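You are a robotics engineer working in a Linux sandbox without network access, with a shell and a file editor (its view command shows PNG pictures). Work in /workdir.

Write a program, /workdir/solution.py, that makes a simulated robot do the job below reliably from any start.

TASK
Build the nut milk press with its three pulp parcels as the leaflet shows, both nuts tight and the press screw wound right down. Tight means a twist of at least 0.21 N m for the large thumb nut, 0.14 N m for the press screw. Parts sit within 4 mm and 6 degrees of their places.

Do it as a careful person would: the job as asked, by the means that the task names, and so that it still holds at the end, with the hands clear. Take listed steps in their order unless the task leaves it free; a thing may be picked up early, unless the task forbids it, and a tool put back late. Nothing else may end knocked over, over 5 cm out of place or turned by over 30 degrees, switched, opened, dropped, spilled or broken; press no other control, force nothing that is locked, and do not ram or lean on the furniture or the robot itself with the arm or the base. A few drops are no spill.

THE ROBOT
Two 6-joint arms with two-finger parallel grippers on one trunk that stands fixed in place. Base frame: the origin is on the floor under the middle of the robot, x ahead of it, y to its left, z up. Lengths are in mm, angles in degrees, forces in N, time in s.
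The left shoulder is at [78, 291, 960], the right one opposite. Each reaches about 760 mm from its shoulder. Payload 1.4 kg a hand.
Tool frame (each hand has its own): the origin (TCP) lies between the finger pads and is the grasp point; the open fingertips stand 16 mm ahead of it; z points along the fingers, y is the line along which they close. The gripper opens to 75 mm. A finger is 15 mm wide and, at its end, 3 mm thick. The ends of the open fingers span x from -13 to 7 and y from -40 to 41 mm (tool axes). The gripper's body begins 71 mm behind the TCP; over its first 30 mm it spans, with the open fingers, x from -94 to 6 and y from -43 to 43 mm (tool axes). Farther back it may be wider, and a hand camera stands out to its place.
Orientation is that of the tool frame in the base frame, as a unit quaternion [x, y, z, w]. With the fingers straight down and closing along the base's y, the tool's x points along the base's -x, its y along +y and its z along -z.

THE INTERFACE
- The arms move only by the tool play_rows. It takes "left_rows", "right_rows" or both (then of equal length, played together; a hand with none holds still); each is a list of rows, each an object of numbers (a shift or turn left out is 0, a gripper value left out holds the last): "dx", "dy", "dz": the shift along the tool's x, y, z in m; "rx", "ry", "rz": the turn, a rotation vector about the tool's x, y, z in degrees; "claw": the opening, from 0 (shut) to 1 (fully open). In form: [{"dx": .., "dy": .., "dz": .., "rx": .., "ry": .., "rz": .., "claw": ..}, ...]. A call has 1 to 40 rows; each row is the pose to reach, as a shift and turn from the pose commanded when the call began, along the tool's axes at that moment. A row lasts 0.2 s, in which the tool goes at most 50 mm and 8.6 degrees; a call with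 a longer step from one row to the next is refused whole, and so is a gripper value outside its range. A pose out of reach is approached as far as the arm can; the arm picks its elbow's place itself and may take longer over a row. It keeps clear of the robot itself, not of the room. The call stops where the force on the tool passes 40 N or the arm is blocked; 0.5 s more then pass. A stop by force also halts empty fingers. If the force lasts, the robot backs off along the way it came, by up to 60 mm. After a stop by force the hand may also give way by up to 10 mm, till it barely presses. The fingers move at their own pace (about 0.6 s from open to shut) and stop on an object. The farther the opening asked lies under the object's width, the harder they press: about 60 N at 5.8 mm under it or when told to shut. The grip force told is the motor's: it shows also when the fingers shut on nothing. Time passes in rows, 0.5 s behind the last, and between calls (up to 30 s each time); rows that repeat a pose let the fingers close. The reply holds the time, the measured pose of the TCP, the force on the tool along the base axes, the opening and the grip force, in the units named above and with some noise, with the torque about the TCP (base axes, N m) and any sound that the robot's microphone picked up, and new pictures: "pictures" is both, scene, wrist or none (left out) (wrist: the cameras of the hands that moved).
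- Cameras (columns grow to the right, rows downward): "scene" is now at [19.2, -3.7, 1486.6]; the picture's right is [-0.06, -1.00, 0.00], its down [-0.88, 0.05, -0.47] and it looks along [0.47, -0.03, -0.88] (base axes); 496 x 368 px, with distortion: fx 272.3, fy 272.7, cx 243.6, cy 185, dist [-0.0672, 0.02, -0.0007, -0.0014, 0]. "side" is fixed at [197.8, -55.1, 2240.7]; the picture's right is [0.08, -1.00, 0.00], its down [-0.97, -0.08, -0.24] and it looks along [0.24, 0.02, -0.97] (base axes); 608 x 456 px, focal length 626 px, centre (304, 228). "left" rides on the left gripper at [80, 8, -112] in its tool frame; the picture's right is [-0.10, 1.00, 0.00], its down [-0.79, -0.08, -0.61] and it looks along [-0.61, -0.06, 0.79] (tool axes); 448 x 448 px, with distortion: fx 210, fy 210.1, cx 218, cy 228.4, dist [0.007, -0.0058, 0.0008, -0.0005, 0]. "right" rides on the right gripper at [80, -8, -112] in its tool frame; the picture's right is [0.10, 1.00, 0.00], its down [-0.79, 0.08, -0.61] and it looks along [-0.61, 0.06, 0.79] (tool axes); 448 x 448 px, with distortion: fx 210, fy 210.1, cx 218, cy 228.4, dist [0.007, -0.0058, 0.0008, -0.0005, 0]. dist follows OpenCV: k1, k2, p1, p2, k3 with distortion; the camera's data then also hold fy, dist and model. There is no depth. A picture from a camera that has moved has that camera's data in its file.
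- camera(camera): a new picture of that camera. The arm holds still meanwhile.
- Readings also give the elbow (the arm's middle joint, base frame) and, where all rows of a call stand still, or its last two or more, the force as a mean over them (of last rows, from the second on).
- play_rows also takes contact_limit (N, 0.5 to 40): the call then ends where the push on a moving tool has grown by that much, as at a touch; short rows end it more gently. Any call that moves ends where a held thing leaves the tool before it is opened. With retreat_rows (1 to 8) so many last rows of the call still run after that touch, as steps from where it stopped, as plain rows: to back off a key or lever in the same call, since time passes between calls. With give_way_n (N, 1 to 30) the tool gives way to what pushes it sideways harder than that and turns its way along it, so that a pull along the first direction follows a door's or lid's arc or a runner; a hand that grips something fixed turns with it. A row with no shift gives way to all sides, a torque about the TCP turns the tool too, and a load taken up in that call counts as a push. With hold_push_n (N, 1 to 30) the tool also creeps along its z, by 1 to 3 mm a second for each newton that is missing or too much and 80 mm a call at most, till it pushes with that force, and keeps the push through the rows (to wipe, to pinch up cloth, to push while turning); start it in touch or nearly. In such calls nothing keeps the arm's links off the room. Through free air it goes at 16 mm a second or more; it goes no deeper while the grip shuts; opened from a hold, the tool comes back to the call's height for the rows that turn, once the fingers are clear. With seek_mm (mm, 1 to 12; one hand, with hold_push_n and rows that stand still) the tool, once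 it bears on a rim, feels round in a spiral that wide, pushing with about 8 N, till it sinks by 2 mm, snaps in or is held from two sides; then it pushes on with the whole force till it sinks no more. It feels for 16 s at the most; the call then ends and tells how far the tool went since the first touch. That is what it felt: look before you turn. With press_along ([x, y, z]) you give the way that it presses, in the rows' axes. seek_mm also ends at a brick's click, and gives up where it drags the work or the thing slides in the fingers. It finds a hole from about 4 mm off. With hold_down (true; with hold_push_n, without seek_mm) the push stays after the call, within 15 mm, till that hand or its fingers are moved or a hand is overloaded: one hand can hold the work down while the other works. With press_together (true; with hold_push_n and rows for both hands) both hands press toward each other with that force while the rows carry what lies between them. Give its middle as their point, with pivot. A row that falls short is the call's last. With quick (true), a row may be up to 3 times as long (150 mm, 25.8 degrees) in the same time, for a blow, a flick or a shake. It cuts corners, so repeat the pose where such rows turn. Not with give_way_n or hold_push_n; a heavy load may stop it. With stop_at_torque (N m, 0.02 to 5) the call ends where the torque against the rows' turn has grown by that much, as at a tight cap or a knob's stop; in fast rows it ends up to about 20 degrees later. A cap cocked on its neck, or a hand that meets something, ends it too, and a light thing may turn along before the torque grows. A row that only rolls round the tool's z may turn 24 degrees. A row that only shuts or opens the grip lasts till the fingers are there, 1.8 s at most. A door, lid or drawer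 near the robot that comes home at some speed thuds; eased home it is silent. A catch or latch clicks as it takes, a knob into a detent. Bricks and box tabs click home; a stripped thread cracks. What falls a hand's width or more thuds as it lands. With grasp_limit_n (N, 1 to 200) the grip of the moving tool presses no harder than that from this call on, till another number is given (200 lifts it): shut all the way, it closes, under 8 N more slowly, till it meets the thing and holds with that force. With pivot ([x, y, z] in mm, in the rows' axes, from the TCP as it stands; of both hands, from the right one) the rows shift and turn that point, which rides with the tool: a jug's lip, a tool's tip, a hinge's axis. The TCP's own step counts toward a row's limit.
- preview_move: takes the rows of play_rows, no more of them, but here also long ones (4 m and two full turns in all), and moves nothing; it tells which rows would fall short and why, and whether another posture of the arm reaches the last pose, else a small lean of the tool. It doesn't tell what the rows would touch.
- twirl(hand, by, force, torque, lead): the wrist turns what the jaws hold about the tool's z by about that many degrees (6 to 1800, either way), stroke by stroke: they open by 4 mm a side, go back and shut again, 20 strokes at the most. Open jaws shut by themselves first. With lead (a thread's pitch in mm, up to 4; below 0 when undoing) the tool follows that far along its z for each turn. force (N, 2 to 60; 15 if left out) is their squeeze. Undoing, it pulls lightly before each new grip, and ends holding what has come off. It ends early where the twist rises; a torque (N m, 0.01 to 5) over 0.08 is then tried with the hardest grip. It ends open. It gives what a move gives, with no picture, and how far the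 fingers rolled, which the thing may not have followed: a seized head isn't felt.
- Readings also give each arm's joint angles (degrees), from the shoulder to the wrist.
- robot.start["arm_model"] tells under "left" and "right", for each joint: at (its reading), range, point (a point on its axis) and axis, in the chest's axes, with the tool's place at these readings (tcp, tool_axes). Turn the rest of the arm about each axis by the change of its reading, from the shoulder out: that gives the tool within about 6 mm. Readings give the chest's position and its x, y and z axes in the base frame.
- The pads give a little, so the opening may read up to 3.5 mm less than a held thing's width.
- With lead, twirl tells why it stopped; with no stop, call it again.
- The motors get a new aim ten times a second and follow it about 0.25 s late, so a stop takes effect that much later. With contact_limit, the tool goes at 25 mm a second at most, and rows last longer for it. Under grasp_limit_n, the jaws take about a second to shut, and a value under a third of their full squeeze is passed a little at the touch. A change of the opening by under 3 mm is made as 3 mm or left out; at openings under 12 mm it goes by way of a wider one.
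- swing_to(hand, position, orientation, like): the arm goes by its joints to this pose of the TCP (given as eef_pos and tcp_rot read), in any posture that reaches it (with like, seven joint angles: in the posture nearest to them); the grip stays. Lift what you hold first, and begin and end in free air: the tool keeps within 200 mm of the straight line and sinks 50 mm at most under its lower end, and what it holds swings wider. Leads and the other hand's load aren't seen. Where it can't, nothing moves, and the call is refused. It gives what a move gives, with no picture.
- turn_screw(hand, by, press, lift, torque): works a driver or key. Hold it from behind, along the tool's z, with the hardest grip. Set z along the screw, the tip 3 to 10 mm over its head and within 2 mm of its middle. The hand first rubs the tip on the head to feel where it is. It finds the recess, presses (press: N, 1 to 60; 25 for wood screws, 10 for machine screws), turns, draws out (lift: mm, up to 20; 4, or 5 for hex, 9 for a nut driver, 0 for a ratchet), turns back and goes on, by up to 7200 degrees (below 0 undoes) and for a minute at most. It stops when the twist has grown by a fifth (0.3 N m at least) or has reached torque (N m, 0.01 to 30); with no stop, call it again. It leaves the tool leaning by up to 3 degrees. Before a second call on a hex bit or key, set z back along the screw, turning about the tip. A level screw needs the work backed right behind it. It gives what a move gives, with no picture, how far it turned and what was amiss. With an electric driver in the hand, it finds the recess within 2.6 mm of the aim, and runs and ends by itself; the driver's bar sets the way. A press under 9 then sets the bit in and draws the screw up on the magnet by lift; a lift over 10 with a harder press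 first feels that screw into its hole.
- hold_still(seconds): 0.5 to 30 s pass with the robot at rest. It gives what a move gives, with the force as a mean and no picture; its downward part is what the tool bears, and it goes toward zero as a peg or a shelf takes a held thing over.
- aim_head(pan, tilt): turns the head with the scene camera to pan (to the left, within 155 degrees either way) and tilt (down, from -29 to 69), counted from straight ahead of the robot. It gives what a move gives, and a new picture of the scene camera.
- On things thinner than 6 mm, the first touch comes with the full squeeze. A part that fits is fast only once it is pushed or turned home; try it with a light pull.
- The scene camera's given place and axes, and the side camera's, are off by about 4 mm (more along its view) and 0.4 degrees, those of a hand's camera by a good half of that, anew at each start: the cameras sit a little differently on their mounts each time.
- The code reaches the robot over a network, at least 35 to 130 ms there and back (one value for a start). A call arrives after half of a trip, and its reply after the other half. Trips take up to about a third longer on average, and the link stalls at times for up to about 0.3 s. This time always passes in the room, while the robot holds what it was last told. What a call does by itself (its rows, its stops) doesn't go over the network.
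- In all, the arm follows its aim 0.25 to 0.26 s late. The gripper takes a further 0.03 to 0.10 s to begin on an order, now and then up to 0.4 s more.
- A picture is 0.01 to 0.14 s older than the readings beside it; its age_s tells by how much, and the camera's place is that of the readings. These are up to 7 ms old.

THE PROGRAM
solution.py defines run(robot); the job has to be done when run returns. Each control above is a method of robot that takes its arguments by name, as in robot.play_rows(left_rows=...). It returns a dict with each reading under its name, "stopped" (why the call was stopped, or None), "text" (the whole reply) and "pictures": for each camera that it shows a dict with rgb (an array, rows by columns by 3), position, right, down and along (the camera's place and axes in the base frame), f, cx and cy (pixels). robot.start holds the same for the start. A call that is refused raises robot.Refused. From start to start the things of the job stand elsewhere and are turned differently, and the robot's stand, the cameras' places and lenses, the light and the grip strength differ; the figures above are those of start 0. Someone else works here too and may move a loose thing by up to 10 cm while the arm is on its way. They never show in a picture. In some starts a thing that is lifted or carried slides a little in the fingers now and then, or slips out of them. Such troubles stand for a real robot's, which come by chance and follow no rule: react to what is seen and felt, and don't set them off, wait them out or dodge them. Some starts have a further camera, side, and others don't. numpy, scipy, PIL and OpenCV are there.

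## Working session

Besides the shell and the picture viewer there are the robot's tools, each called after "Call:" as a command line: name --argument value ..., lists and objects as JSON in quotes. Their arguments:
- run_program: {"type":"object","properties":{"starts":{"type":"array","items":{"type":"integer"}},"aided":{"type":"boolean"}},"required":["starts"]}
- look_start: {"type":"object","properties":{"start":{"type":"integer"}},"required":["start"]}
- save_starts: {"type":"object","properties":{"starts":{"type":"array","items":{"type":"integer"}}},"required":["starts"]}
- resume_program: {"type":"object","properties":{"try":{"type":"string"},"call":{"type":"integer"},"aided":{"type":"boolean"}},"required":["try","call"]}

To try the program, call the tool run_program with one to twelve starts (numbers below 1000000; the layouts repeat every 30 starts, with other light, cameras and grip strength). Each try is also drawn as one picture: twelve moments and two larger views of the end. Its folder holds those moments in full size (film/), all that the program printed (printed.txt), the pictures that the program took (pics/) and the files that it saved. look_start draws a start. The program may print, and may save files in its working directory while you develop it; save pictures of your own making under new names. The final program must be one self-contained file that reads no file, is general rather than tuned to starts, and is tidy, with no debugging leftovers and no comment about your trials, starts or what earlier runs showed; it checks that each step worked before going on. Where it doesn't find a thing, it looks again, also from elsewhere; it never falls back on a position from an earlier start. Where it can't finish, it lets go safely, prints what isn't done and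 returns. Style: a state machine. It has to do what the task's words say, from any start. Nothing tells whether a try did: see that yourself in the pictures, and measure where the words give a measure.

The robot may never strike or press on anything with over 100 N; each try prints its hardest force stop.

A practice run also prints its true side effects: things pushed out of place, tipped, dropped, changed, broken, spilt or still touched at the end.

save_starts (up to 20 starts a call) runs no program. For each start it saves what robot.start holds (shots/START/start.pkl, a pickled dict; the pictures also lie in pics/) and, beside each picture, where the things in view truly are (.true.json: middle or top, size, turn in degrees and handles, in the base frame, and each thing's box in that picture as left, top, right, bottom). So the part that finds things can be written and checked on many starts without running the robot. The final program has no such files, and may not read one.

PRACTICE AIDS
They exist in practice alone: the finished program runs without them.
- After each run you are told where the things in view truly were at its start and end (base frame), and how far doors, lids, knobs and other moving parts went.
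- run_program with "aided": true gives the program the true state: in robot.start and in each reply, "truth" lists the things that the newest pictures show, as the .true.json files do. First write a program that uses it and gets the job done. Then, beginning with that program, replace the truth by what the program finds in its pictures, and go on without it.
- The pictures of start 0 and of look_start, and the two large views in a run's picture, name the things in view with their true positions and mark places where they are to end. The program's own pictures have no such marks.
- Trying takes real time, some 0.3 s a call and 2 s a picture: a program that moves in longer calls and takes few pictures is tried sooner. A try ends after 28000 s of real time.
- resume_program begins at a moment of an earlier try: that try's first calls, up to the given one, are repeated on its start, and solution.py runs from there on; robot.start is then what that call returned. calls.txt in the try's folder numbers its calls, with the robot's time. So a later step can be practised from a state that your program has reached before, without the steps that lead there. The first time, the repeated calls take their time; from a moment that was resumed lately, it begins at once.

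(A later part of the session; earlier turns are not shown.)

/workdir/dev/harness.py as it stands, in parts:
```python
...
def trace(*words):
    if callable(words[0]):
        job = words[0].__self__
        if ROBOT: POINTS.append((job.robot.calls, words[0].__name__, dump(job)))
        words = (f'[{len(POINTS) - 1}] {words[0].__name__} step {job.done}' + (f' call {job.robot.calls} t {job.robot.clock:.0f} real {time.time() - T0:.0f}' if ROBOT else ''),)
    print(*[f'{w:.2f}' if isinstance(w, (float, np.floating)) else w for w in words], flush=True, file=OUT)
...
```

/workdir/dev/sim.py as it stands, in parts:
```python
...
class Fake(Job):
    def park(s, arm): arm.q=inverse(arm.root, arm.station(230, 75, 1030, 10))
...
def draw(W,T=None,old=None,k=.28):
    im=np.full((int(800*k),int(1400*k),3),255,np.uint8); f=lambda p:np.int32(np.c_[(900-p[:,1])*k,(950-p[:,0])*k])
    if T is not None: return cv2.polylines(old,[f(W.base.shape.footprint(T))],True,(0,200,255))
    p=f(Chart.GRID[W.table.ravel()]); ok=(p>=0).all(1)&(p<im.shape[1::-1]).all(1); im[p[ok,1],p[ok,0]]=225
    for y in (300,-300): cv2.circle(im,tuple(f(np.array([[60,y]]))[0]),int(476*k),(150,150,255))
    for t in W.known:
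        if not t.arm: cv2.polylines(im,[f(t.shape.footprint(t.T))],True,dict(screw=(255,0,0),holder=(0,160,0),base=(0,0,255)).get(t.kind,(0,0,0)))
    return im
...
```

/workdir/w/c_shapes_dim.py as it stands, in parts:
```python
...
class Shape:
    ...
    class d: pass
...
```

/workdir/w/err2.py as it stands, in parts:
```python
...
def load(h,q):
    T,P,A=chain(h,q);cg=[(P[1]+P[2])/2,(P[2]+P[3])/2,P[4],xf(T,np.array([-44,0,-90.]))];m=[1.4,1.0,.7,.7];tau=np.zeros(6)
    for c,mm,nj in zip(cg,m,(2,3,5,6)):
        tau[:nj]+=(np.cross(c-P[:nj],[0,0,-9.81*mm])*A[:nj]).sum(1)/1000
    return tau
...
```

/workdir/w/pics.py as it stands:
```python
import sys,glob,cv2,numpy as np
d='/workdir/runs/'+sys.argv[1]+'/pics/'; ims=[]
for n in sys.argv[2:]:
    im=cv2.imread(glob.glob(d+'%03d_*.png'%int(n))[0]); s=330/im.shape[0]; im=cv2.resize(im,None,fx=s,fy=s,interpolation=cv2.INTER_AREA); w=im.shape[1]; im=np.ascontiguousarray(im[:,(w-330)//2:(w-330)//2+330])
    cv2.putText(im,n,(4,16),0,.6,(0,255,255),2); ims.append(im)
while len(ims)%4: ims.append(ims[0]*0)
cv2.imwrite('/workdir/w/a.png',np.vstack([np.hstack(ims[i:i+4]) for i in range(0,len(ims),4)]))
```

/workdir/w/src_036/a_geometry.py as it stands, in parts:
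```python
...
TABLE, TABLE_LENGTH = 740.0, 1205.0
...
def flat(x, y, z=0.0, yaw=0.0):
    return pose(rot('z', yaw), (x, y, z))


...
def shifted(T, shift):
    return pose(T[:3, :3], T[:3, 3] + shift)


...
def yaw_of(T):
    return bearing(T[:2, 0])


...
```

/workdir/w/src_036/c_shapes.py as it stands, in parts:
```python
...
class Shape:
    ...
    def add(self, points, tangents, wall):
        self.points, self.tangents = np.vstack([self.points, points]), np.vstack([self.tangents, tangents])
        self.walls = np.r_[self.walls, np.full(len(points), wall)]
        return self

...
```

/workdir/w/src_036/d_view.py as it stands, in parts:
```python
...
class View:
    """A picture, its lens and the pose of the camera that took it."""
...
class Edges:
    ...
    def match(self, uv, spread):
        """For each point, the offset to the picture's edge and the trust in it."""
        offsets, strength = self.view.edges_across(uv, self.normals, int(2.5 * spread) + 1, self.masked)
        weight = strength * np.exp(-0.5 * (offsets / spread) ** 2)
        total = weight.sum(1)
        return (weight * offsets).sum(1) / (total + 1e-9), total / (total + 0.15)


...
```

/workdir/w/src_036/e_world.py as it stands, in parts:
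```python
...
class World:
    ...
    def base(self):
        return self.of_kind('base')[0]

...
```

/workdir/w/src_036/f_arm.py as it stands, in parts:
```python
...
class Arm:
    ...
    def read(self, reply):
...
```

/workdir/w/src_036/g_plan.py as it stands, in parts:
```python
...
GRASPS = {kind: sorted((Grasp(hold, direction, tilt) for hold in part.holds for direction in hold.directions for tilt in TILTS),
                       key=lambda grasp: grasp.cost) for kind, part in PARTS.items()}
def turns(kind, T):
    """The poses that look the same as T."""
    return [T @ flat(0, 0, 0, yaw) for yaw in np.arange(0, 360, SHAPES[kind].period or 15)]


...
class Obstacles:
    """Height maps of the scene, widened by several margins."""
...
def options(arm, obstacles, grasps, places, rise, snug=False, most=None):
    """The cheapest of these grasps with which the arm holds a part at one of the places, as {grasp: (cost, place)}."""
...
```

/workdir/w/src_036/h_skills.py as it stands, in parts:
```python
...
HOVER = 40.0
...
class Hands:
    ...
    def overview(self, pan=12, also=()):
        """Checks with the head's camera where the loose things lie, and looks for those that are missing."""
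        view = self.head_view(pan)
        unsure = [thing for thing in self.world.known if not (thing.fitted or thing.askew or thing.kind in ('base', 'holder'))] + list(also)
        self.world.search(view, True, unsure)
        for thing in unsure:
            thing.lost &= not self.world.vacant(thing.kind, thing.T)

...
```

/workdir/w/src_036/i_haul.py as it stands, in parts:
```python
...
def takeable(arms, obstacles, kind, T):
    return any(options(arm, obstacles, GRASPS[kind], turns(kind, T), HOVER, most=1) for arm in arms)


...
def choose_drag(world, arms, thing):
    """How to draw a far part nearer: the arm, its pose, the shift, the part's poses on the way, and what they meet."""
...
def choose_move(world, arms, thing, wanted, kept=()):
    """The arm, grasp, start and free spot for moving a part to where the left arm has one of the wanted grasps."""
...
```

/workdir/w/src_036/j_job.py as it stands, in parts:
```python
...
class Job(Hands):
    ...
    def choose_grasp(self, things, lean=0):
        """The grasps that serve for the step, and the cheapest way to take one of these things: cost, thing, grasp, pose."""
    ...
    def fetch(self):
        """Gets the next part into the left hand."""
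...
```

View /workdir/runs/036_start191/film.png

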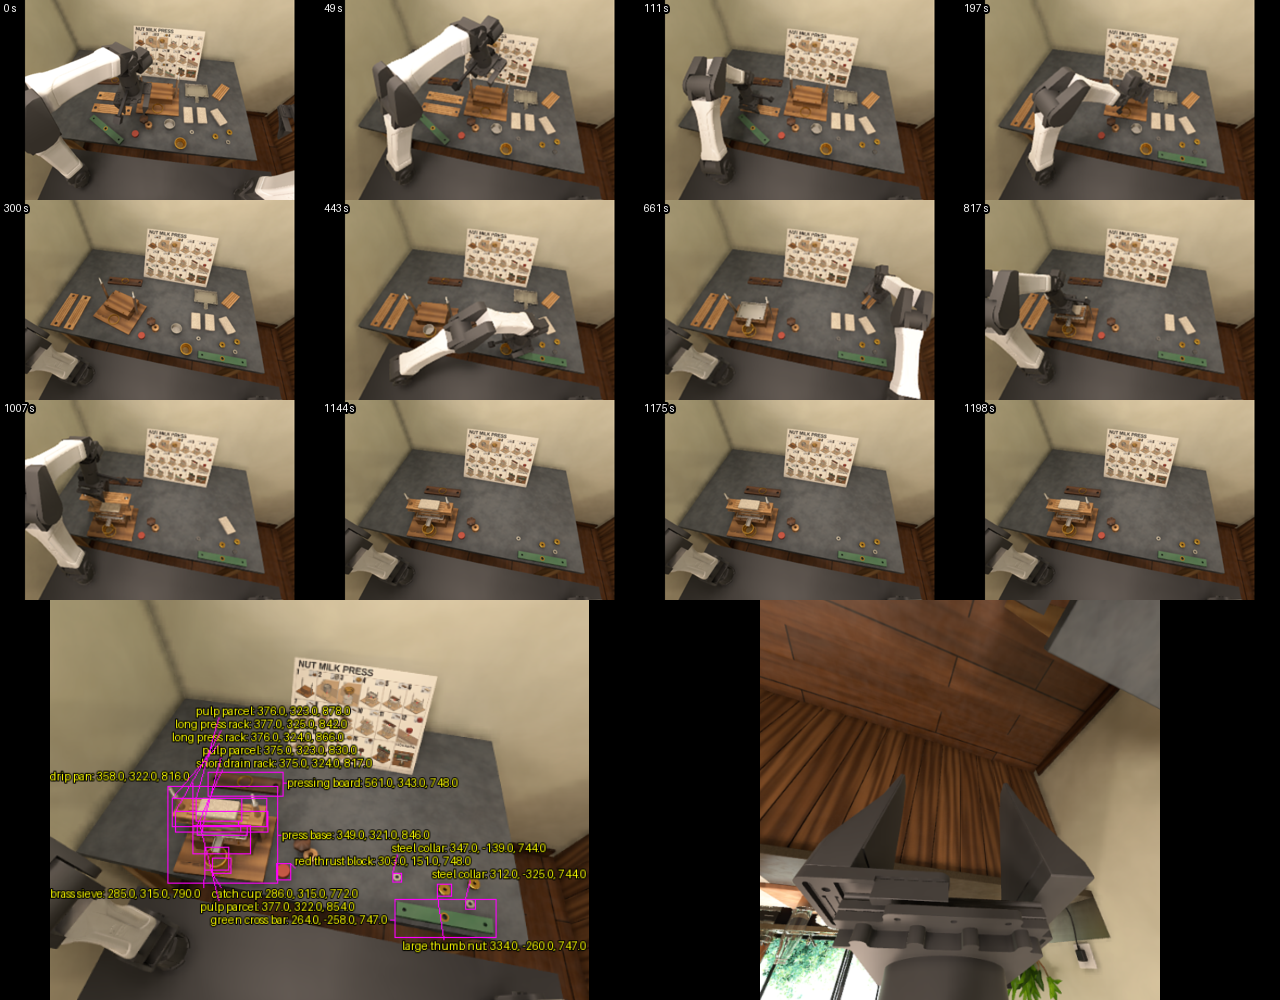

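View /workdir/runs/036_start195/film.png

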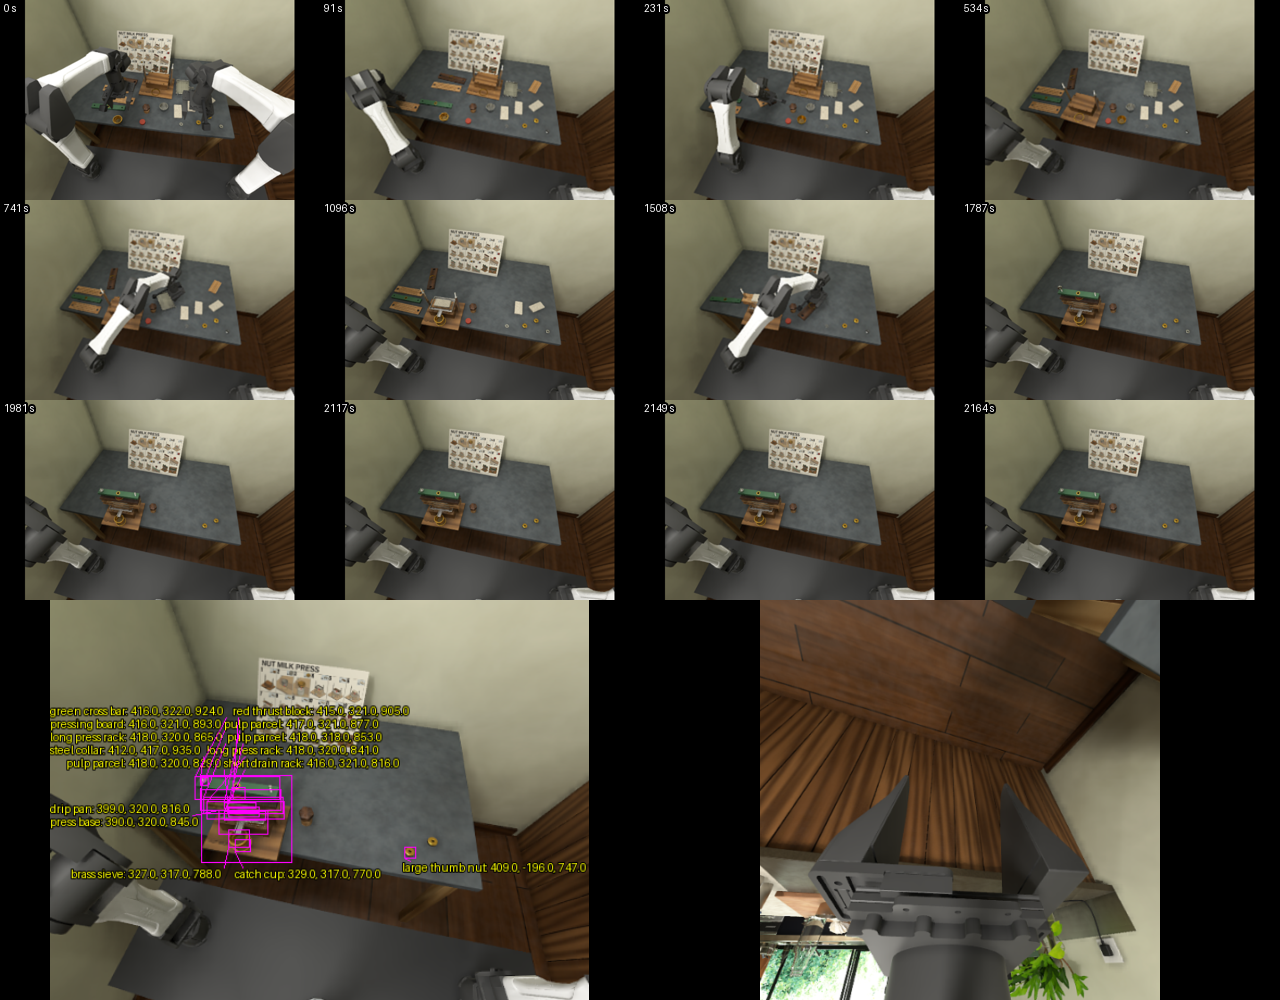

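```bash
cd /workdir; python w/pics.py 036_start195 1330 1338 1343 1352 1356 1359 1362 1366 1369 1376 1378 1427; sed -n 1315,1375p runs/036_start195/calls.txt | awk '{printf "%s:%s:%s  ", $1,$2,$4}'; echo; tail -1 runs/036_start195/calls.txt; ls runs/036_start191/pics | grep png | sort -n | tail -32 | tr '\n' ' '
```

```text
1315:1899.7:camera  1316:1901.4:play_rows  1317:1903.2:play_rows  1318:1904.2:play_rows  1319:1905.2:play_rows  1320:1906.0:play_rows  1321:1908.4:play_rows  1322:1909.3:play_rows  1323:1910.5:play_rows  1324:1911.3:play_rows  1325:1912.4:play_rows  1326:1914.0:play_rows  1327:1915.6:play_rows  1328:1917.2:play_rows  1329:1918.8:play_rows  1330:1920.5:play_rows  1331:1922.1:play_rows  1332:1923.7:play_rows  1333:1925.3:play_rows  1334:1927.2:play_rows  1335:1929.0:play_rows  1336:1930.0:play_rows  1337:1930.8:swing_to  1338:1933.1:play_rows  1339:1934.9:play_rows  1340:1936.9:play_rows  1341:1938.5:play_rows  1342:1940.3:play_rows  1343:1942.1:play_rows  1344:1943.9:play_rows  1345:1945.8:play_rows  1346:1947.6:play_rows  1347:1949.4:play_rows  1348:1950.8:play_rows  1349:1952.6:play_rows  1350:1954.4:play_rows  1351:1956.2:play_rows  1352:1958.0:play_rows  1353:1959.9:play_rows  1354:1961.7:play_rows  1355:1963.5:play_rows  1356:1965.3:play_rows  1357:1967.1:play_rows  1358:1969.0:play_rows  1359:1970.0:play_rows  1360:1971.9:play_rows  1361:1973.8:play_rows  1362:1978.0:play_rows  1363:1979.1:aim_head  1364:1980.5:aim_head  1365:1982.3:aim_head  1366:1984.4:aim_head  1367:1985.6:swing_to  1368:1989.8:play_rows  1369:1989.9:camera  1370:1990.8:swing_to  1371:1993.4:play_rows  1372:1993.5:camera  1373:1994.3:swing_to  1374:1996.8:play_rows  1375:1996.9:camera  
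1488 2164.0 s play_rows
732_left.png 736_left.png 739_left.png 742_left.png 746_left.png 749_left.png 752_left.png 755_left.png 758_left.png 765_left.png 770_right.png 778_right.png 782_right.png 791_right.png 796_left.png 804_left.png 808_left.png 811_left.png 814_left.png 817_left.png 824_left.png 830_left.png 837_scene.png 840_scene.png 843_scene.png 846_scene.png 849_scene.png 852_scene.png 855_scene.png 858_scene.png 861_scene.png 864_scene.png 
```

View /workdir/w/a.png

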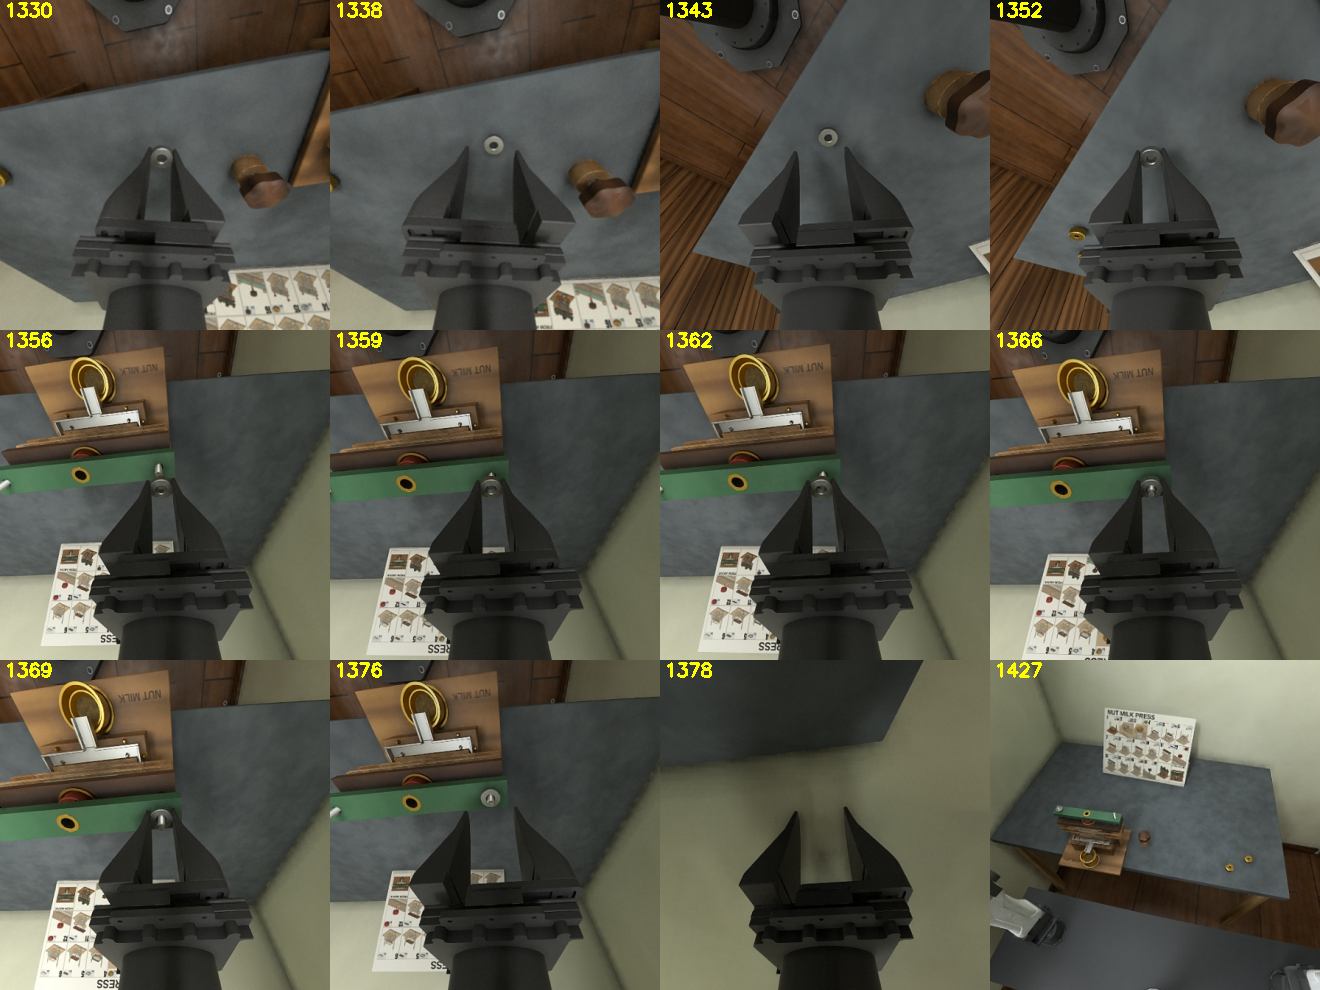

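```bash
cd /workdir; export OMP_NUM_THREADS=1 OPENBLAS_NUM_THREADS=1; cat > w/t191.py <<'EOF'
import sys; __name__='t'
exec(open('/workdir/dev/sim.py').read())
st=131
def build(bx=561,by=343,byaw=-86):
    class R: start=pickle.load(open(f'/workdir/shots/{st%30}/start.pkl','rb')); Refused=KeyError
    J=Fake(R); things,J.world.table,J.world.leaflet,J.world.near_edge,J.world.wall=pickle.load(open(f'/workdir/w/world_{st}.pkl','rb')); J.count=0
    W=J.world; base=W.add('base',flat(349,321,TABLE,-85),1)
    for s in J.steps[:9]:
        t=W.add(s.kind,base.T@s.seat,1); t.fitted=True; s.thing=t
    J.done=9
    for kind,T in things:
        if kind in('screw','holder','block','collar','nut'): W.add(kind,T,1)
    W.add('bar',flat(264,-258,TABLE,90),1); b=W.add('board',flat(bx,by,TABLE,byaw),1)
    for a in J.arms: J.park(a)
    J.shots=[draw(W)]
    return J,b
if sys.argv[-1]=='go':
    J,b=build(); W=J.world; ob=Obstacles(W,[b])
    print([(t.kind,t.T[:2,3].round()) for t in W.things if not t.fitted])
    for a in J.arms: print(a.name,[(g.hold.x,g.tilt,round(c)) for g,(c,_) in options(a,ob,GRASPS['board'],turns('board',b.T),HOVER).items()])
    t0=time.time(); print('drag',choose_drag(W,J.arms,b),time.time()-t0)
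    for dx in (-20,-10,10,20,40,60,80):
        print(dx,takeable(J.arms,ob,'board',shifted(b.T,np.array([dx,0,0]))))
EOF
time python w/t191.py go
```

```text
[('base', array([349., 321.])), ('block', array([300., 154.])), ('nut', array([ 362., -336.])), ('nut', array([ 332., -259.])), ('holder', array([354.,  92.])), ('collar', array([ 344., -138.])), ('screw', array([371., 120.])), ('collar', array([ 309., -324.])), ('bar', array([ 264., -258.])), ('board', array([561., 343.]))]
left [(0, 0, 6), (0, 8, 9), (np.int64(-10), 0, 10), (10, 0, 11), (0, -8, 11), (0, 15, 14), (np.int64(-10), 8, 14), (10, 8, 14), (np.int64(-20), 0, 15), (np.int64(-10), -8, 16), (20, 0, 16), (10, -8, 17), (10, 15, 19), (0, -15, 19), (np.int64(-10), 15, 19), (np.int64(-20), 8, 19), (20, 8, 20), (np.int64(-20), -8, 20), (0, 22, 21), (np.int64(-10), -15, 23), (np.int64(-35), 0, 23), (20, -8, 24), (20, 15, 24), (np.int64(-20), 15, 25), (35, 0, 25), (10, 22, 25), (10, -15, 26), (np.int64(-10), 22, 26), (np.int64(-20), -15, 26), (np.int64(-35), -8, 27), (np.int64(-35), 8, 27), (35, 8, 27), (20, 22, 30), (0, 30, 31), (35, 15, 31), (np.int64(-20), 22, 32), (np.int64(-35), -15, 33), (np.int64(-10), -22, 33), (np.int64(-35), 15, 33), (20, -15, 34), (35, -8, 34), (10, 30, 35), (np.int64(-60), 0, 35), (np.int64(-20), -22, 36), (35, 22, 37), (np.int64(-10), 30, 37), (20, 30, 39), (np.int64(-60), -8, 39), (np.int64(-35), -22, 41), (np.int64(-60), 8, 41), (60, 0, 41), (60, 8, 41), (np.int64(-35), 22, 41), (np.int64(-60), -15, 44), (np.int64(-20), 30, 44), (60, 15, 44), (35, 30, 45), (0, 38, 45), (np.int64(-60), 15, 48), (10, 38, 48), (np.int64(-85), 0, 48), (60, 22, 49), (np.int64(-60), -22, 51), (20, 38, 51), (np.int64(-85), -8, 52), (np.int64(-35), -30, 54), (np.int64(-85), 8, 55), (85, 8, 56), (np.int64(-85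), -15, 56), (35, 38, 56), (60, 30, 57), (85, 15, 58), (np.int64(-60), -30, 61), (85, 22, 62), (np.int64(-85), -22, 62), (np.int64(-85), 15, 64), (60, 38, 66), (85, 30, 69), (35, 45, 69), (np.int64(-85), -30, 71), (60, 45, 77), (85, 38, 78), (60, 50, 87), (85, 45, 87), (85, 50, 95)]
right []
drag (<t.Arm object at 0x7f03a71d7620>, array([[  0.27,  -0.83,   0.48, 582.97],
       [ -0.96,  -0.23,   0.13, 440.86],
       [ -0.  ,  -0.5 ,  -0.87, 760.83],
       [  0.  ,   0.  ,   0.  ,   1.  ]]), array([-109.1 ,   49.97,    0.  ]), [array([[  0.07,   1.  ,   0.  , 561.  ],
       [ -1.  ,   0.07,   0.  , 343.  ],
       [  0.  ,   0.  ,   1.  , 740.  ],
       [  0.  ,   0.  ,   0.  ,   1.  ]]), array([[  0.16,   0.99,   0.  , 557.66],
       [ -0.99,   0.16,   0.  , 347.11],
       [  0.  ,   0.  ,   1.  , 740.  ],
       [  0.  ,   0.  ,   0.  ,   1.  ]]), array([[  0.24,   0.97,   0.  , 554.2 ],
       [ -0.97,   0.24,   0.  , 352.  ],
       [  0.  ,   0.  ,   1.  , 740.  ],
       [  0.  ,   0.  ,   0.  ,   1.  ]]), array([[  0.32,   0.95,   0.  , 550.5 ],
       [ -0.95,   0.32,   0.  , 357.6 ],
       [  0.  ,   0.  ,   1.  , 740.  ],
       [  0.  ,   0.  ,   0.  ,   1.  ]]), array([[  0.39,   0.92,   0.  , 546.45],
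       [ -0.92,   0.39,   0.  , 363.85],
       [  0.  ,   0.  ,   1.  , 740.  ],
       [  0.  ,   0.  ,   0.  ,   1.  ]]), array([[  0.46,   0.89,   0.  , 541.98],
       [ -0.89,   0.46,   0.  , 370.67],
       [  0.  ,   0.  ,   1.  , 740.  ],
       [  0.  ,   0.  ,   0.  ,   1.  ]]), array([[  0.52,   0.85,   0.  , 537.02],
       [ -0.85,   0.52,   0.  , 377.95],
       [  0.  ,   0.  ,   1.  , 740.  ],
       [  0.  ,   0.  ,   0.  ,   1.  ]]), array([[  0.58,   0.82,   0.  , 531.54],
       [ -0.82,   0.58,   0.  , 385.6 ],
       [  0.  ,   0.  ,   1.  , 740.  ],
       [  0.  ,   0.  ,   0.  ,   1.  ]]), array([[  0.63,   0.78,   0.  , 525.52],
       [ -0.78,   0.63,   0.  , 393.54],
       [  0.  ,   0.  ,   1.  , 740.  ],
       [  0.  ,   0.  ,   0.  ,   1.  ]]), array([[  0.67,   0.74,   0.  , 518.96],
       [ -0.74,   0.67,   0.  , 401.67],
       [  0.  ,   0.  ,   1.  , 740.  ],
       [  0.  ,   0.  ,   0.  ,   1.  ]])], []) 1.5482003688812256
-20 True
-10 True
10 True
20 False
40 False
60 False
80 False
real	0m1.923s
user	0m1.883s
sys	0m0.036s
```

```bash
cd /workdir; ls runs/036_start195/pics | grep png | sort -n | tail -90 | head -16 | tr '\n' ' '; python w/pics.py 036_start195 1214 1217 1224 1232 1240 1244 1252 1259 1269 1273 1276 1280 1284 1287 1294 1302; cp w/a.png w/b.png; python w/pics.py 036_start191 811 817 824 830 837 864 765 796
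```

```text
1140_left.png 1143_left.png 1144_left.png 1153_left.png 1157_left.png 1160_left.png 1168_left.png 1174_left.png 1177_left.png 1184_left.png 1187_left.png 1198_left.png 1203_left.png 1206_left.png 1211_left.png 1214_left.png 
```

View /workdir/w/b.png

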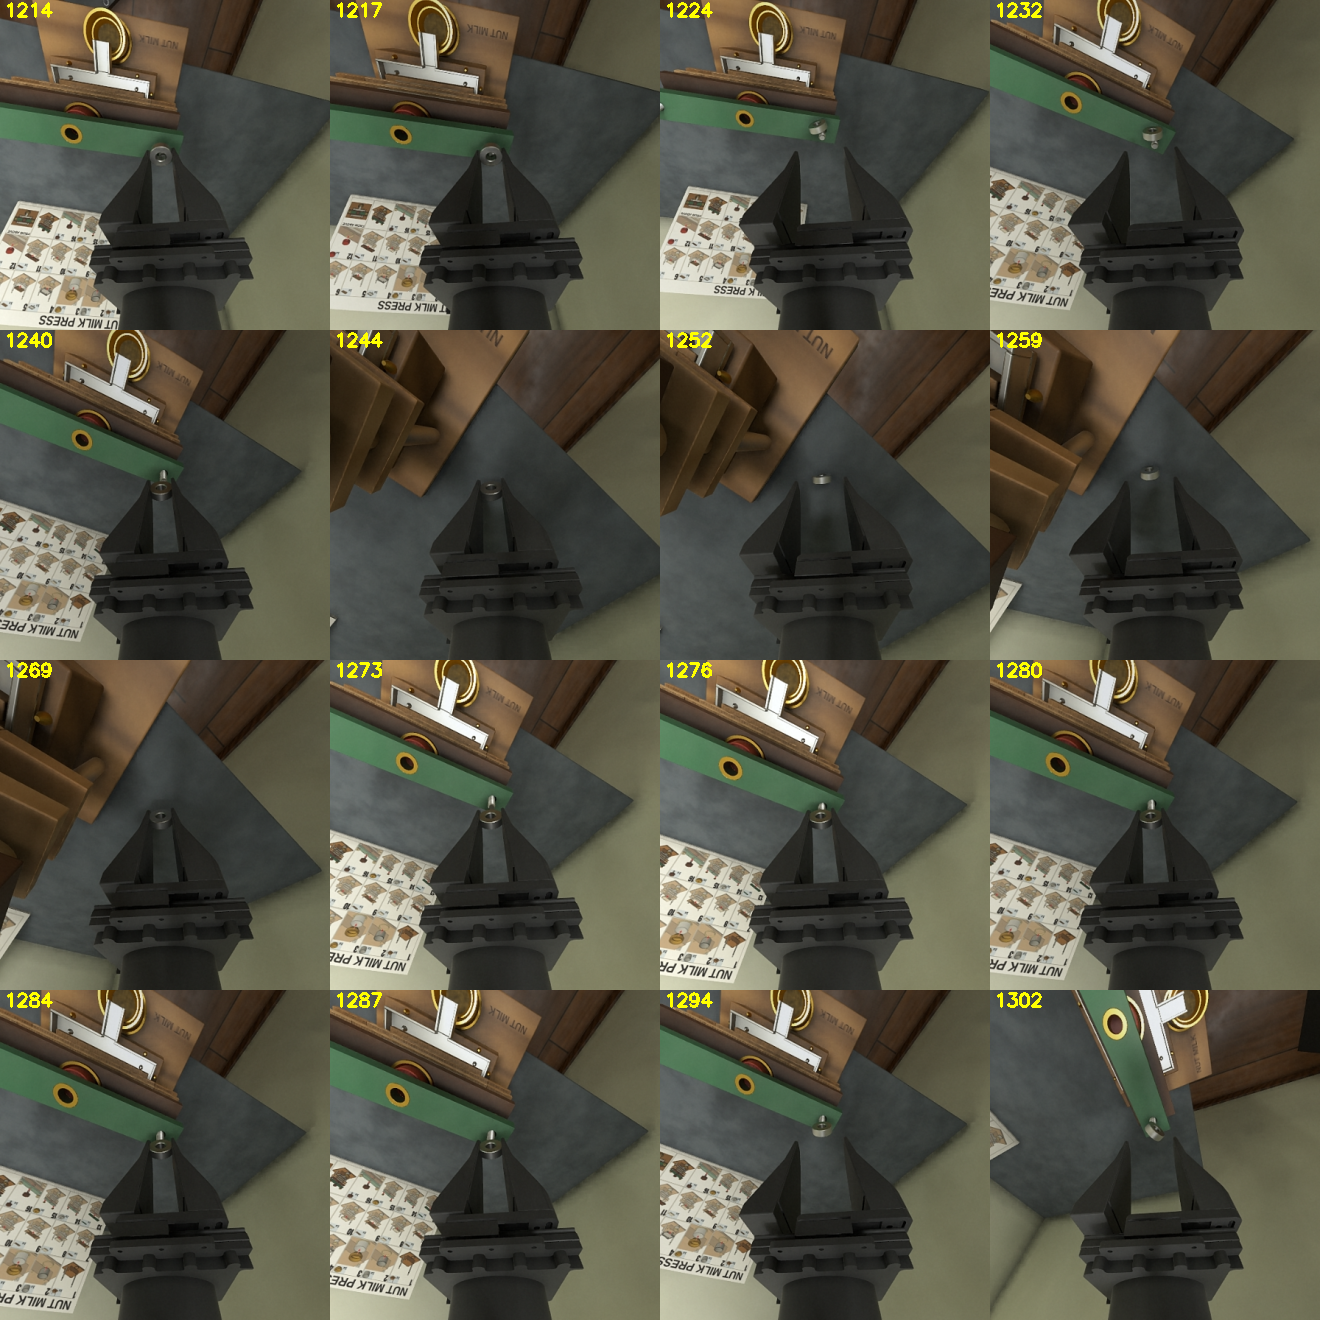

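View /workdir/w/a.png

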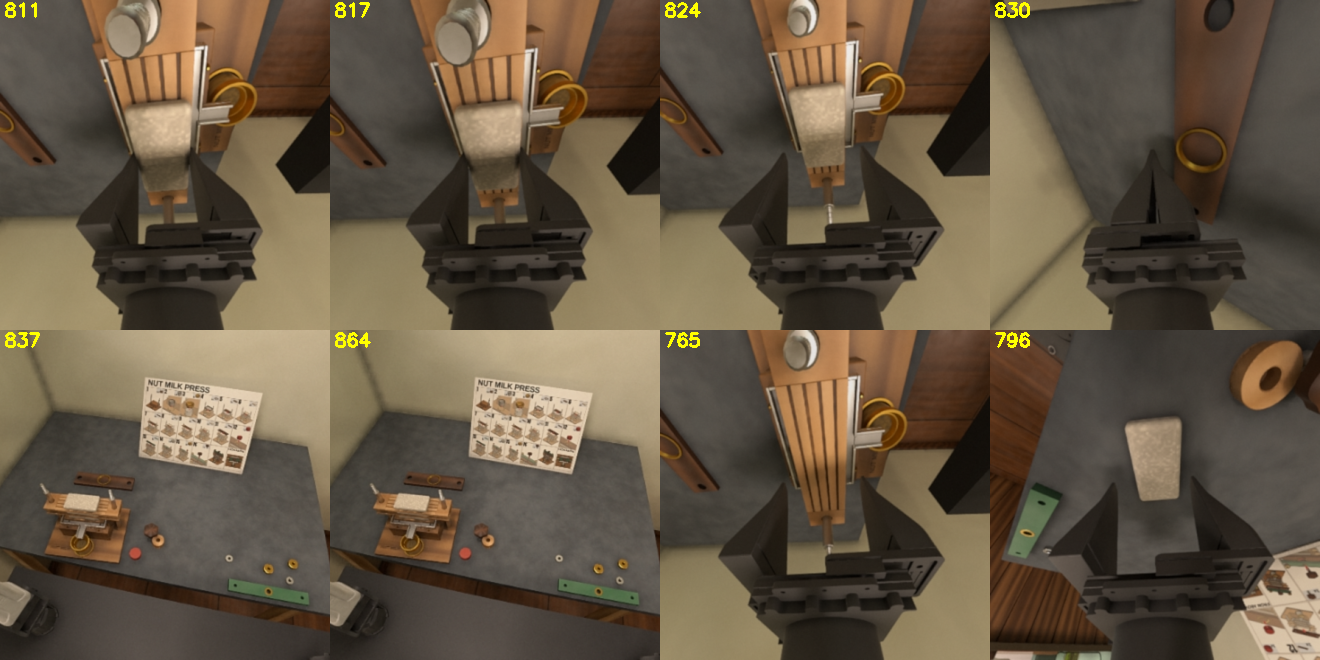

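```bash
cd /workdir; export OMP_NUM_THREADS=1 OPENBLAS_NUM_THREADS=1; cat runs/036_start191/pics/837_scene.json | head -c 900; echo; sed -n 1,30p src/d_view.py; cat > w/t191b.py <<'EOF'
exec(open('/workdir/w/t191.py').read())
J,b=build(643,353); W=J.world; ob=Obstacles(W,[b])
print(takeable(J.arms,ob,'board',b.T)); d=choose_drag(W,J.arms,b); print(d and (d[0].name,d[2]))
EOF
python w/t191b.py; tail -45 runs/036_start191/calls.txt | awk '{printf "%s:%s:%s  ", $1,$2,$4}'
```

```text
{"position": [25.3, 15.1, 1494.7], "right": [0.2068, -0.9784, 0.0], "down": [-0.8005, -0.1692, -0.5749], "along": [0.5625, 0.1189, -0.8182], "f": 277.1, "cx": 243.6, "cy": 185.0, "fy": 277.6, "dist": [-0.0672, 0.02, -0.0007, -0.0014, 0], "model": "radial", "age_s": 0.049}


# ------------------------------------------------------------------ pictures

class View:
    """A picture, its lens and the pose of the camera that took it."""

    def __init__(self, picture):
        self.rgb = picture['rgb']
        self.focal = np.array([picture['f'], picture.get('fy', picture['f'])])
        self.centre = np.array([picture['cx'], picture['cy']])
        self.lens = np.array(picture.get('dist', np.zeros(5)), float)
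        u, _, v = np.linalg.svd(np.array([picture['right'], picture['down'], picture['along']]).T)
        self.T = pose(u @ v, picture['position'])
        self.smooth = cv2.GaussianBlur(self.rgb.astype(np.float32), (0, 0), 0.7)
        self.free = np.pad(np.ones(np.subtract(self.rgb.shape[:2], 4), np.uint8), 2)

    def project(self, points):
        """Pixels of points given in the camera's frame."""
        z = np.maximum(points[:, 2], 1.0)
        x, y = points[:, 0] / z, points[:, 1] / z
        r = np.minimum(x * x + y * y, 3)
        k1, k2, p1, p2, _ = self.lens
        k = 1 + r * (k1 + r * k2)
        return np.c_[x * k + 2 * p1 * x * y + p2 * (r + 2 * x * x),
                     y * k + p1 * (r + 2 * y * y) + 2 * p2 * x * y] * self.focal + self.centre

    def pixels(self, points):
        return self.project(apply(inv(self.T), points))

False
('left', array([-84.66,  -7.61,   0.  ]))
767:1107.6:play_rows  768:1109.2:play_rows  769:1110.0:play_rows  770:1110.0:camera  771:1116.9:play_rows  772:1117.7:play_rows  773:1118.5:swing_to  774:1121.5:play_rows  775:1121.6:camera  776:1124.2:play_rows  777:1128.4:play_rows  778:1129.2:play_rows  779:1131.0:play_rows  780:1131.8:swing_to  781:1136.5:play_rows  782:1137.5:aim_head  783:1141.6:play_rows  784:1142.6:play_rows  785:1143.7:aim_head  786:1147.8:play_rows  787:1148.8:play_rows  788:1149.8:aim_head  789:1153.8:play_rows  790:1154.8:play_rows  791:1155.9:aim_head  792:1160.0:play_rows  793:1161.0:play_rows  794:1162.1:aim_head  795:1166.3:play_rows  796:1167.3:play_rows  797:1168.3:aim_head  798:1172.5:play_rows  799:1173.5:play_rows  800:1174.5:aim_head  801:1178.6:play_rows  802:1179.6:play_rows  803:1180.7:aim_head  804:1184.8:play_rows  805:1185.8:play_rows  806:1186.8:aim_head  807:1190.9:play_rows  808:1191.9:play_rows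  809:1192.9:aim_head  810:1197.0:play_rows  811:1198.0:play_rows  
```

```bash
cd /workdir; export OMP_NUM_THREADS=1 OPENBLAS_NUM_THREADS=1; cat > w/z.py <<'EOF'
import sys,glob,cv2,numpy as np
d='/workdir/runs/'+sys.argv[1]+'/pics/'; ims=[]
for n in sys.argv[2:]:
    im=cv2.imread(glob.glob(d+'%03d_*.png'%int(n))[0])[160:250,175:265]; im=cv2.resize((255*(im/255.)**.65).astype(np.uint8),(240,240),interpolation=cv2.INTER_CUBIC)
    cv2.putText(im,n,(4,16),0,.6,(0,255,255),2); ims.append(im)
while len(ims)%6: ims.append(ims[0]*0)
cv2.imwrite('/workdir/w/a.png',np.vstack([np.hstack(ims[i:i+6]) for i in range(0,len(ims),6)]))
EOF
python w/z.py 036_start195 1184 1187 1198 1203 1206 1211 1214 1217 1224 1232 1240 1244 1259 1269 1273 1280 1284 1287 1352 1356 1359 1362 1366 1369
cat > w/t191c.py <<'EOF'
exec(open('/workdir/w/t191.py').read())
for x in (565,570,573,576,579,582,586,592):
    J,b=build(x,343); W=J.world; ob=Obstacles(W,[b]); print('==',x,takeable(J.arms,ob,'board',b.T))
    try:
        for i in range(4):
            if J.fetch()==J.fit: print('   ok'); break
    except Trouble as e: print('   TROUBLE',e)
EOF
time python w/t191c.py
```

```text
== 565 True
   fetch board best 2.72 plan 10.70
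   take tilt 0 0 0 [565. 343.] -86.00
   ok
== 570 True
   fetch board best 2.72 plan 15.06
   take tilt 0 0 0 [570. 343.] -86.00
   ok
== 573 True
   fetch board best 2.72 plan None
   shift board left 35.16 tilt -8 -60 0 [573. 343.] -86.00 [424. 518.] 0.00
   fetch board best 2.72 plan 3.66
   take tilt 0 0 0 [424. 518.] 0.00
   ok
== 576 False
   fetch board best 2.72 plan None
    DRAG board left 30.0 [-108.74   50.75    0.  ]
   fetch board best 2.72 plan 9.46
   take tilt 0 0 0 [534.09 402.34] -47.77
   ok
== 579 False
   fetch board best 2.72 plan None
    DRAG board left 30.0 [-108.67   50.9     0.  ]
   fetch board best 2.72 plan 9.59
   take tilt 8 0 0 [537.12 402.47] -47.80
   ok
== 582 False
   fetch board best 2.72 plan None
    DRAG board left 30.0 [-45.12  21.54   0.  ]
   fetch board best 2.72 plan 7.15
   take tilt 0 0 0 [562.31 370.19] -100.55
   ok
== 586 False
   fetch board best 2.72 plan None
    DRAG board left 30.0 [-45.14  21.51   0.  ]
   fetch board best 2.72 plan 7.92
   take tilt 0 0 0 [566.31 370.16] -100.55
   ok
== 592 False
   fetch board best 2.72 plan None
    DRAG board left 30.0 [-49.78   4.72   0.  ]
   fetch board best 2.72 plan 10.33
   take tilt 0 0 0 [573.83 353.75] -103.99
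   ok
real	0m14.074s
user	0m13.910s
sys	0m0.159s
```

View /workdir/w/a.png

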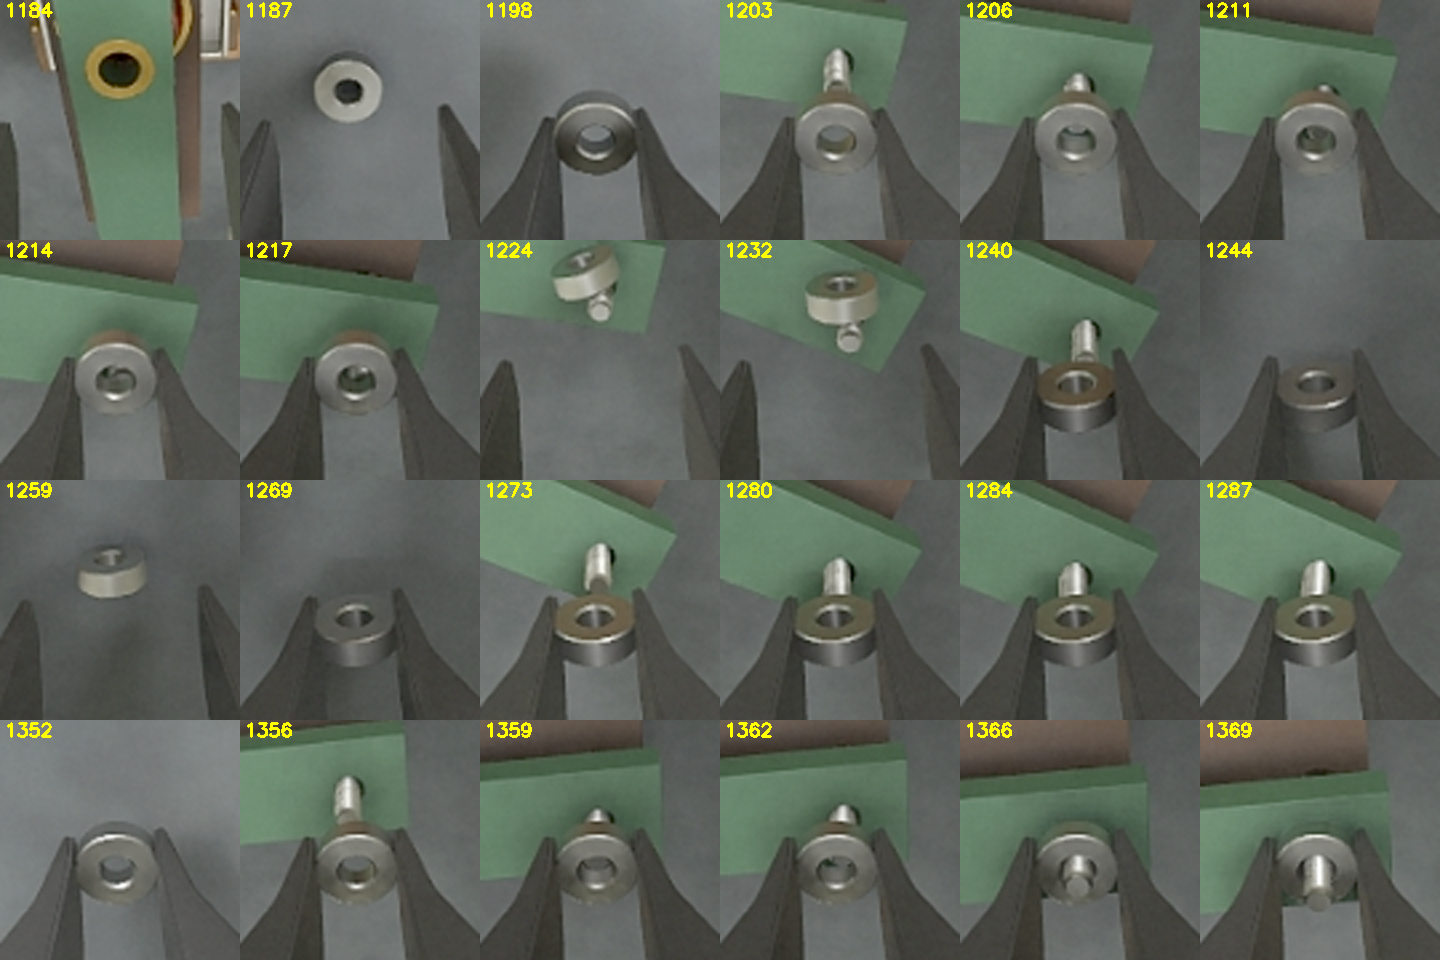

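```bash
cd /workdir; export OMP_NUM_THREADS=1 OPENBLAS_NUM_THREADS=1; cat > w/down.py <<'EOF'
import glob,re,collections,numpy as np
z=collections.defaultdict(list)
for f in glob.glob('/workdir/runs/03[1-4]_*/trace.txt'):
    step=None; L=open(f).read().split('\n')
    for i,l in enumerate(L):
        m=re.match(r'\[\d+\] \w+ step (\d+)',l)
        if m: step=int(m[1])
        if l.startswith('   down'):
            v=[float(x) for x in l[l.index('[')+1:l.index(']')].split()]
            bad=any('Trouble' in x for x in L[i:i+7]); z[step].append((v[2],bad))
for s in sorted(z): a=np.array(z[s]); print(s,len(a),np.percentile(a[:,0],[0,10,50,90,100]).round(1),'top',[(float(x),bool(b)) for x,b in sorted(z[s])[-4:]])
EOF
python w/down.py; grep -n "STUD_Z\b.*=\|SHOULDER_Z.*=" src/c_shapes.py | head -3
cat > w/t191d.py <<'EOF'
exec(open('/workdir/w/t191.py').read())
J,b=build(643,353); W=J.world
p=json.load(open('/workdir/runs/036_start191/pics/837_scene.json')); p['rgb']=cv2.imread('/workdir/runs/036_start191/pics/837_scene.png')[...,::-1].copy()
J.head_view=lambda pan=12: View(p)
J.overview(); print(b.lost,b.T[:2,3],yaw_of(b.T)); bx,by=b.T[:2,3]; yaw=yaw_of(b.T)
rng=np.random.default_rng(0)
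for x in np.arange(571,577,.5):
    J,b=build(x,by,yaw); W=J.world; ob=Obstacles(W,[b])
    n=len(options(J.left,ob,GRASPS['board'],turns('board',b.T),HOVER)); t0=time.time()
    finals,plan=J.choose_grasp([b]); mv=plan or choose_move(W,J.arms,b,finals)
    print(x,n,bool(plan),bool(mv),round(time.time()-t0,1))
EOF
time python w/t191d.py
```

```text
0 5 [1.1 1.1 2.2 3.  3.4] top [(1.2, False), (2.2, False), (2.3, False), (3.4, False)]
1 29 [-0.6 -0.   1.1  1.6  2.9] top [(1.6, False), (1.8, False), (1.9, False), (2.9, False)]
2 5 [-5.2 -3.3 -0.3  1.4  1.5] top [(-0.5, False), (-0.3, False), (1.3, False), (1.5, False)]
5 24 [-0.7 -0.4  0.2  0.6  1. ] top [(0.5, False), (0.6, False), (0.9, False), (1.0, False)]
7 24 [-1.  -0.7 -0.4 -0.   0.5] top [(-0.1, False), (0.0, False), (0.0, False), (0.5, False)]
9 24 [-0.7  0.6  1.7  2.4  3.3] top [(2.3, False), (2.4, False), (2.6, False), (3.3, False)]
11 24 [1.1 1.4 2.2 2.7 3. ] top [(2.7, False), (2.7, False), (2.8, False), (3.0, False)]
12 24 [-7.4 -4.   0.6  1.9  2.3] top [(1.8, False), (2.0, False), (2.2, False), (2.3, False)]
13 24 [-6.2 -2.4  0.6  1.8  2.1] top [(1.6, False), (1.9, False), (2.1, False), (2.1, False)]
144:SHOULDER_Z, STUD_Z = 178.0, 212.0
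156:        base.tube(x, POST_Y, 0, 7.3, 13.6, SHOULDER_Z, foot=False).tube(x, POST_Y, 0, 3.7, SHOULDER_Z, STUD_Z - 0.5, foot=False)
False [564.63 354.23] -85.99757401210502
571.0 26 True True 0.2
571.5 18 True True 0.2
572.0 14 True True 0.2
572.5 13 False True 0.5
573.0 10 False True 0.5
573.5 6 False True 0.5
574.0 6 False True 0.5
574.5 3 False True 0.5
575.0 2 False True 0.5
575.5 0 False False 0.4
576.0 0 False False 0.4
576.5 0 False False 0.4
real	0m7.784s
user	0m7.646s
sys	0m0.136s
```

```bash
cd /workdir; export OMP_NUM_THREADS=1 OPENBLAS_NUM_THREADS=1; cat > w/t191e.py <<'EOF'
exec(open('/workdir/w/t191.py').read())
rng=np.random.default_rng(1)
for i in range(45):
    J,b=build(564.6+rng.uniform(-3,8),354+rng.uniform(-8,3),-86); W=J.world; ob=Obstacles(W,[b])
    J.left.errors[:24]+=rng.normal(size=24)*J.left.PRIOR[:24]*np.r_[.3,.3,np.ones(22)]
    n=options(J.left,ob,GRASPS['board'],turns('board',b.T),HOVER); t0=time.time()
    try: finals,plan=J.choose_grasp([b])
    except Trouble as e: print(i,e); continue
    if plan: continue
    mv=choose_move(W,J.arms,b,finals); t1=time.time(); dr=mv or choose_drag(W,J.arms,b)
    print(i,[(int(g.hold.x),g.tilt) for g in n][:5],len(n),'move',bool(mv),'drag',bool(dr),round(t1-t0,1),round(time.time()-t1,1))
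EOF
time python w/t191e.py
```

```text
6 [] 0 move False drag True 0.5 1.0
8 [(-60, -15), (-85, -8), (60, 30), (-85, -15), (-85, -22)] 11 move True drag True 0.5 0.0
27 [(60, 38), (85, 38), (85, 45), (85, 50)] 4 move True drag True 0.5 0.0
real	0m16.374s
user	0m16.215s
sys	0m0.156s
```

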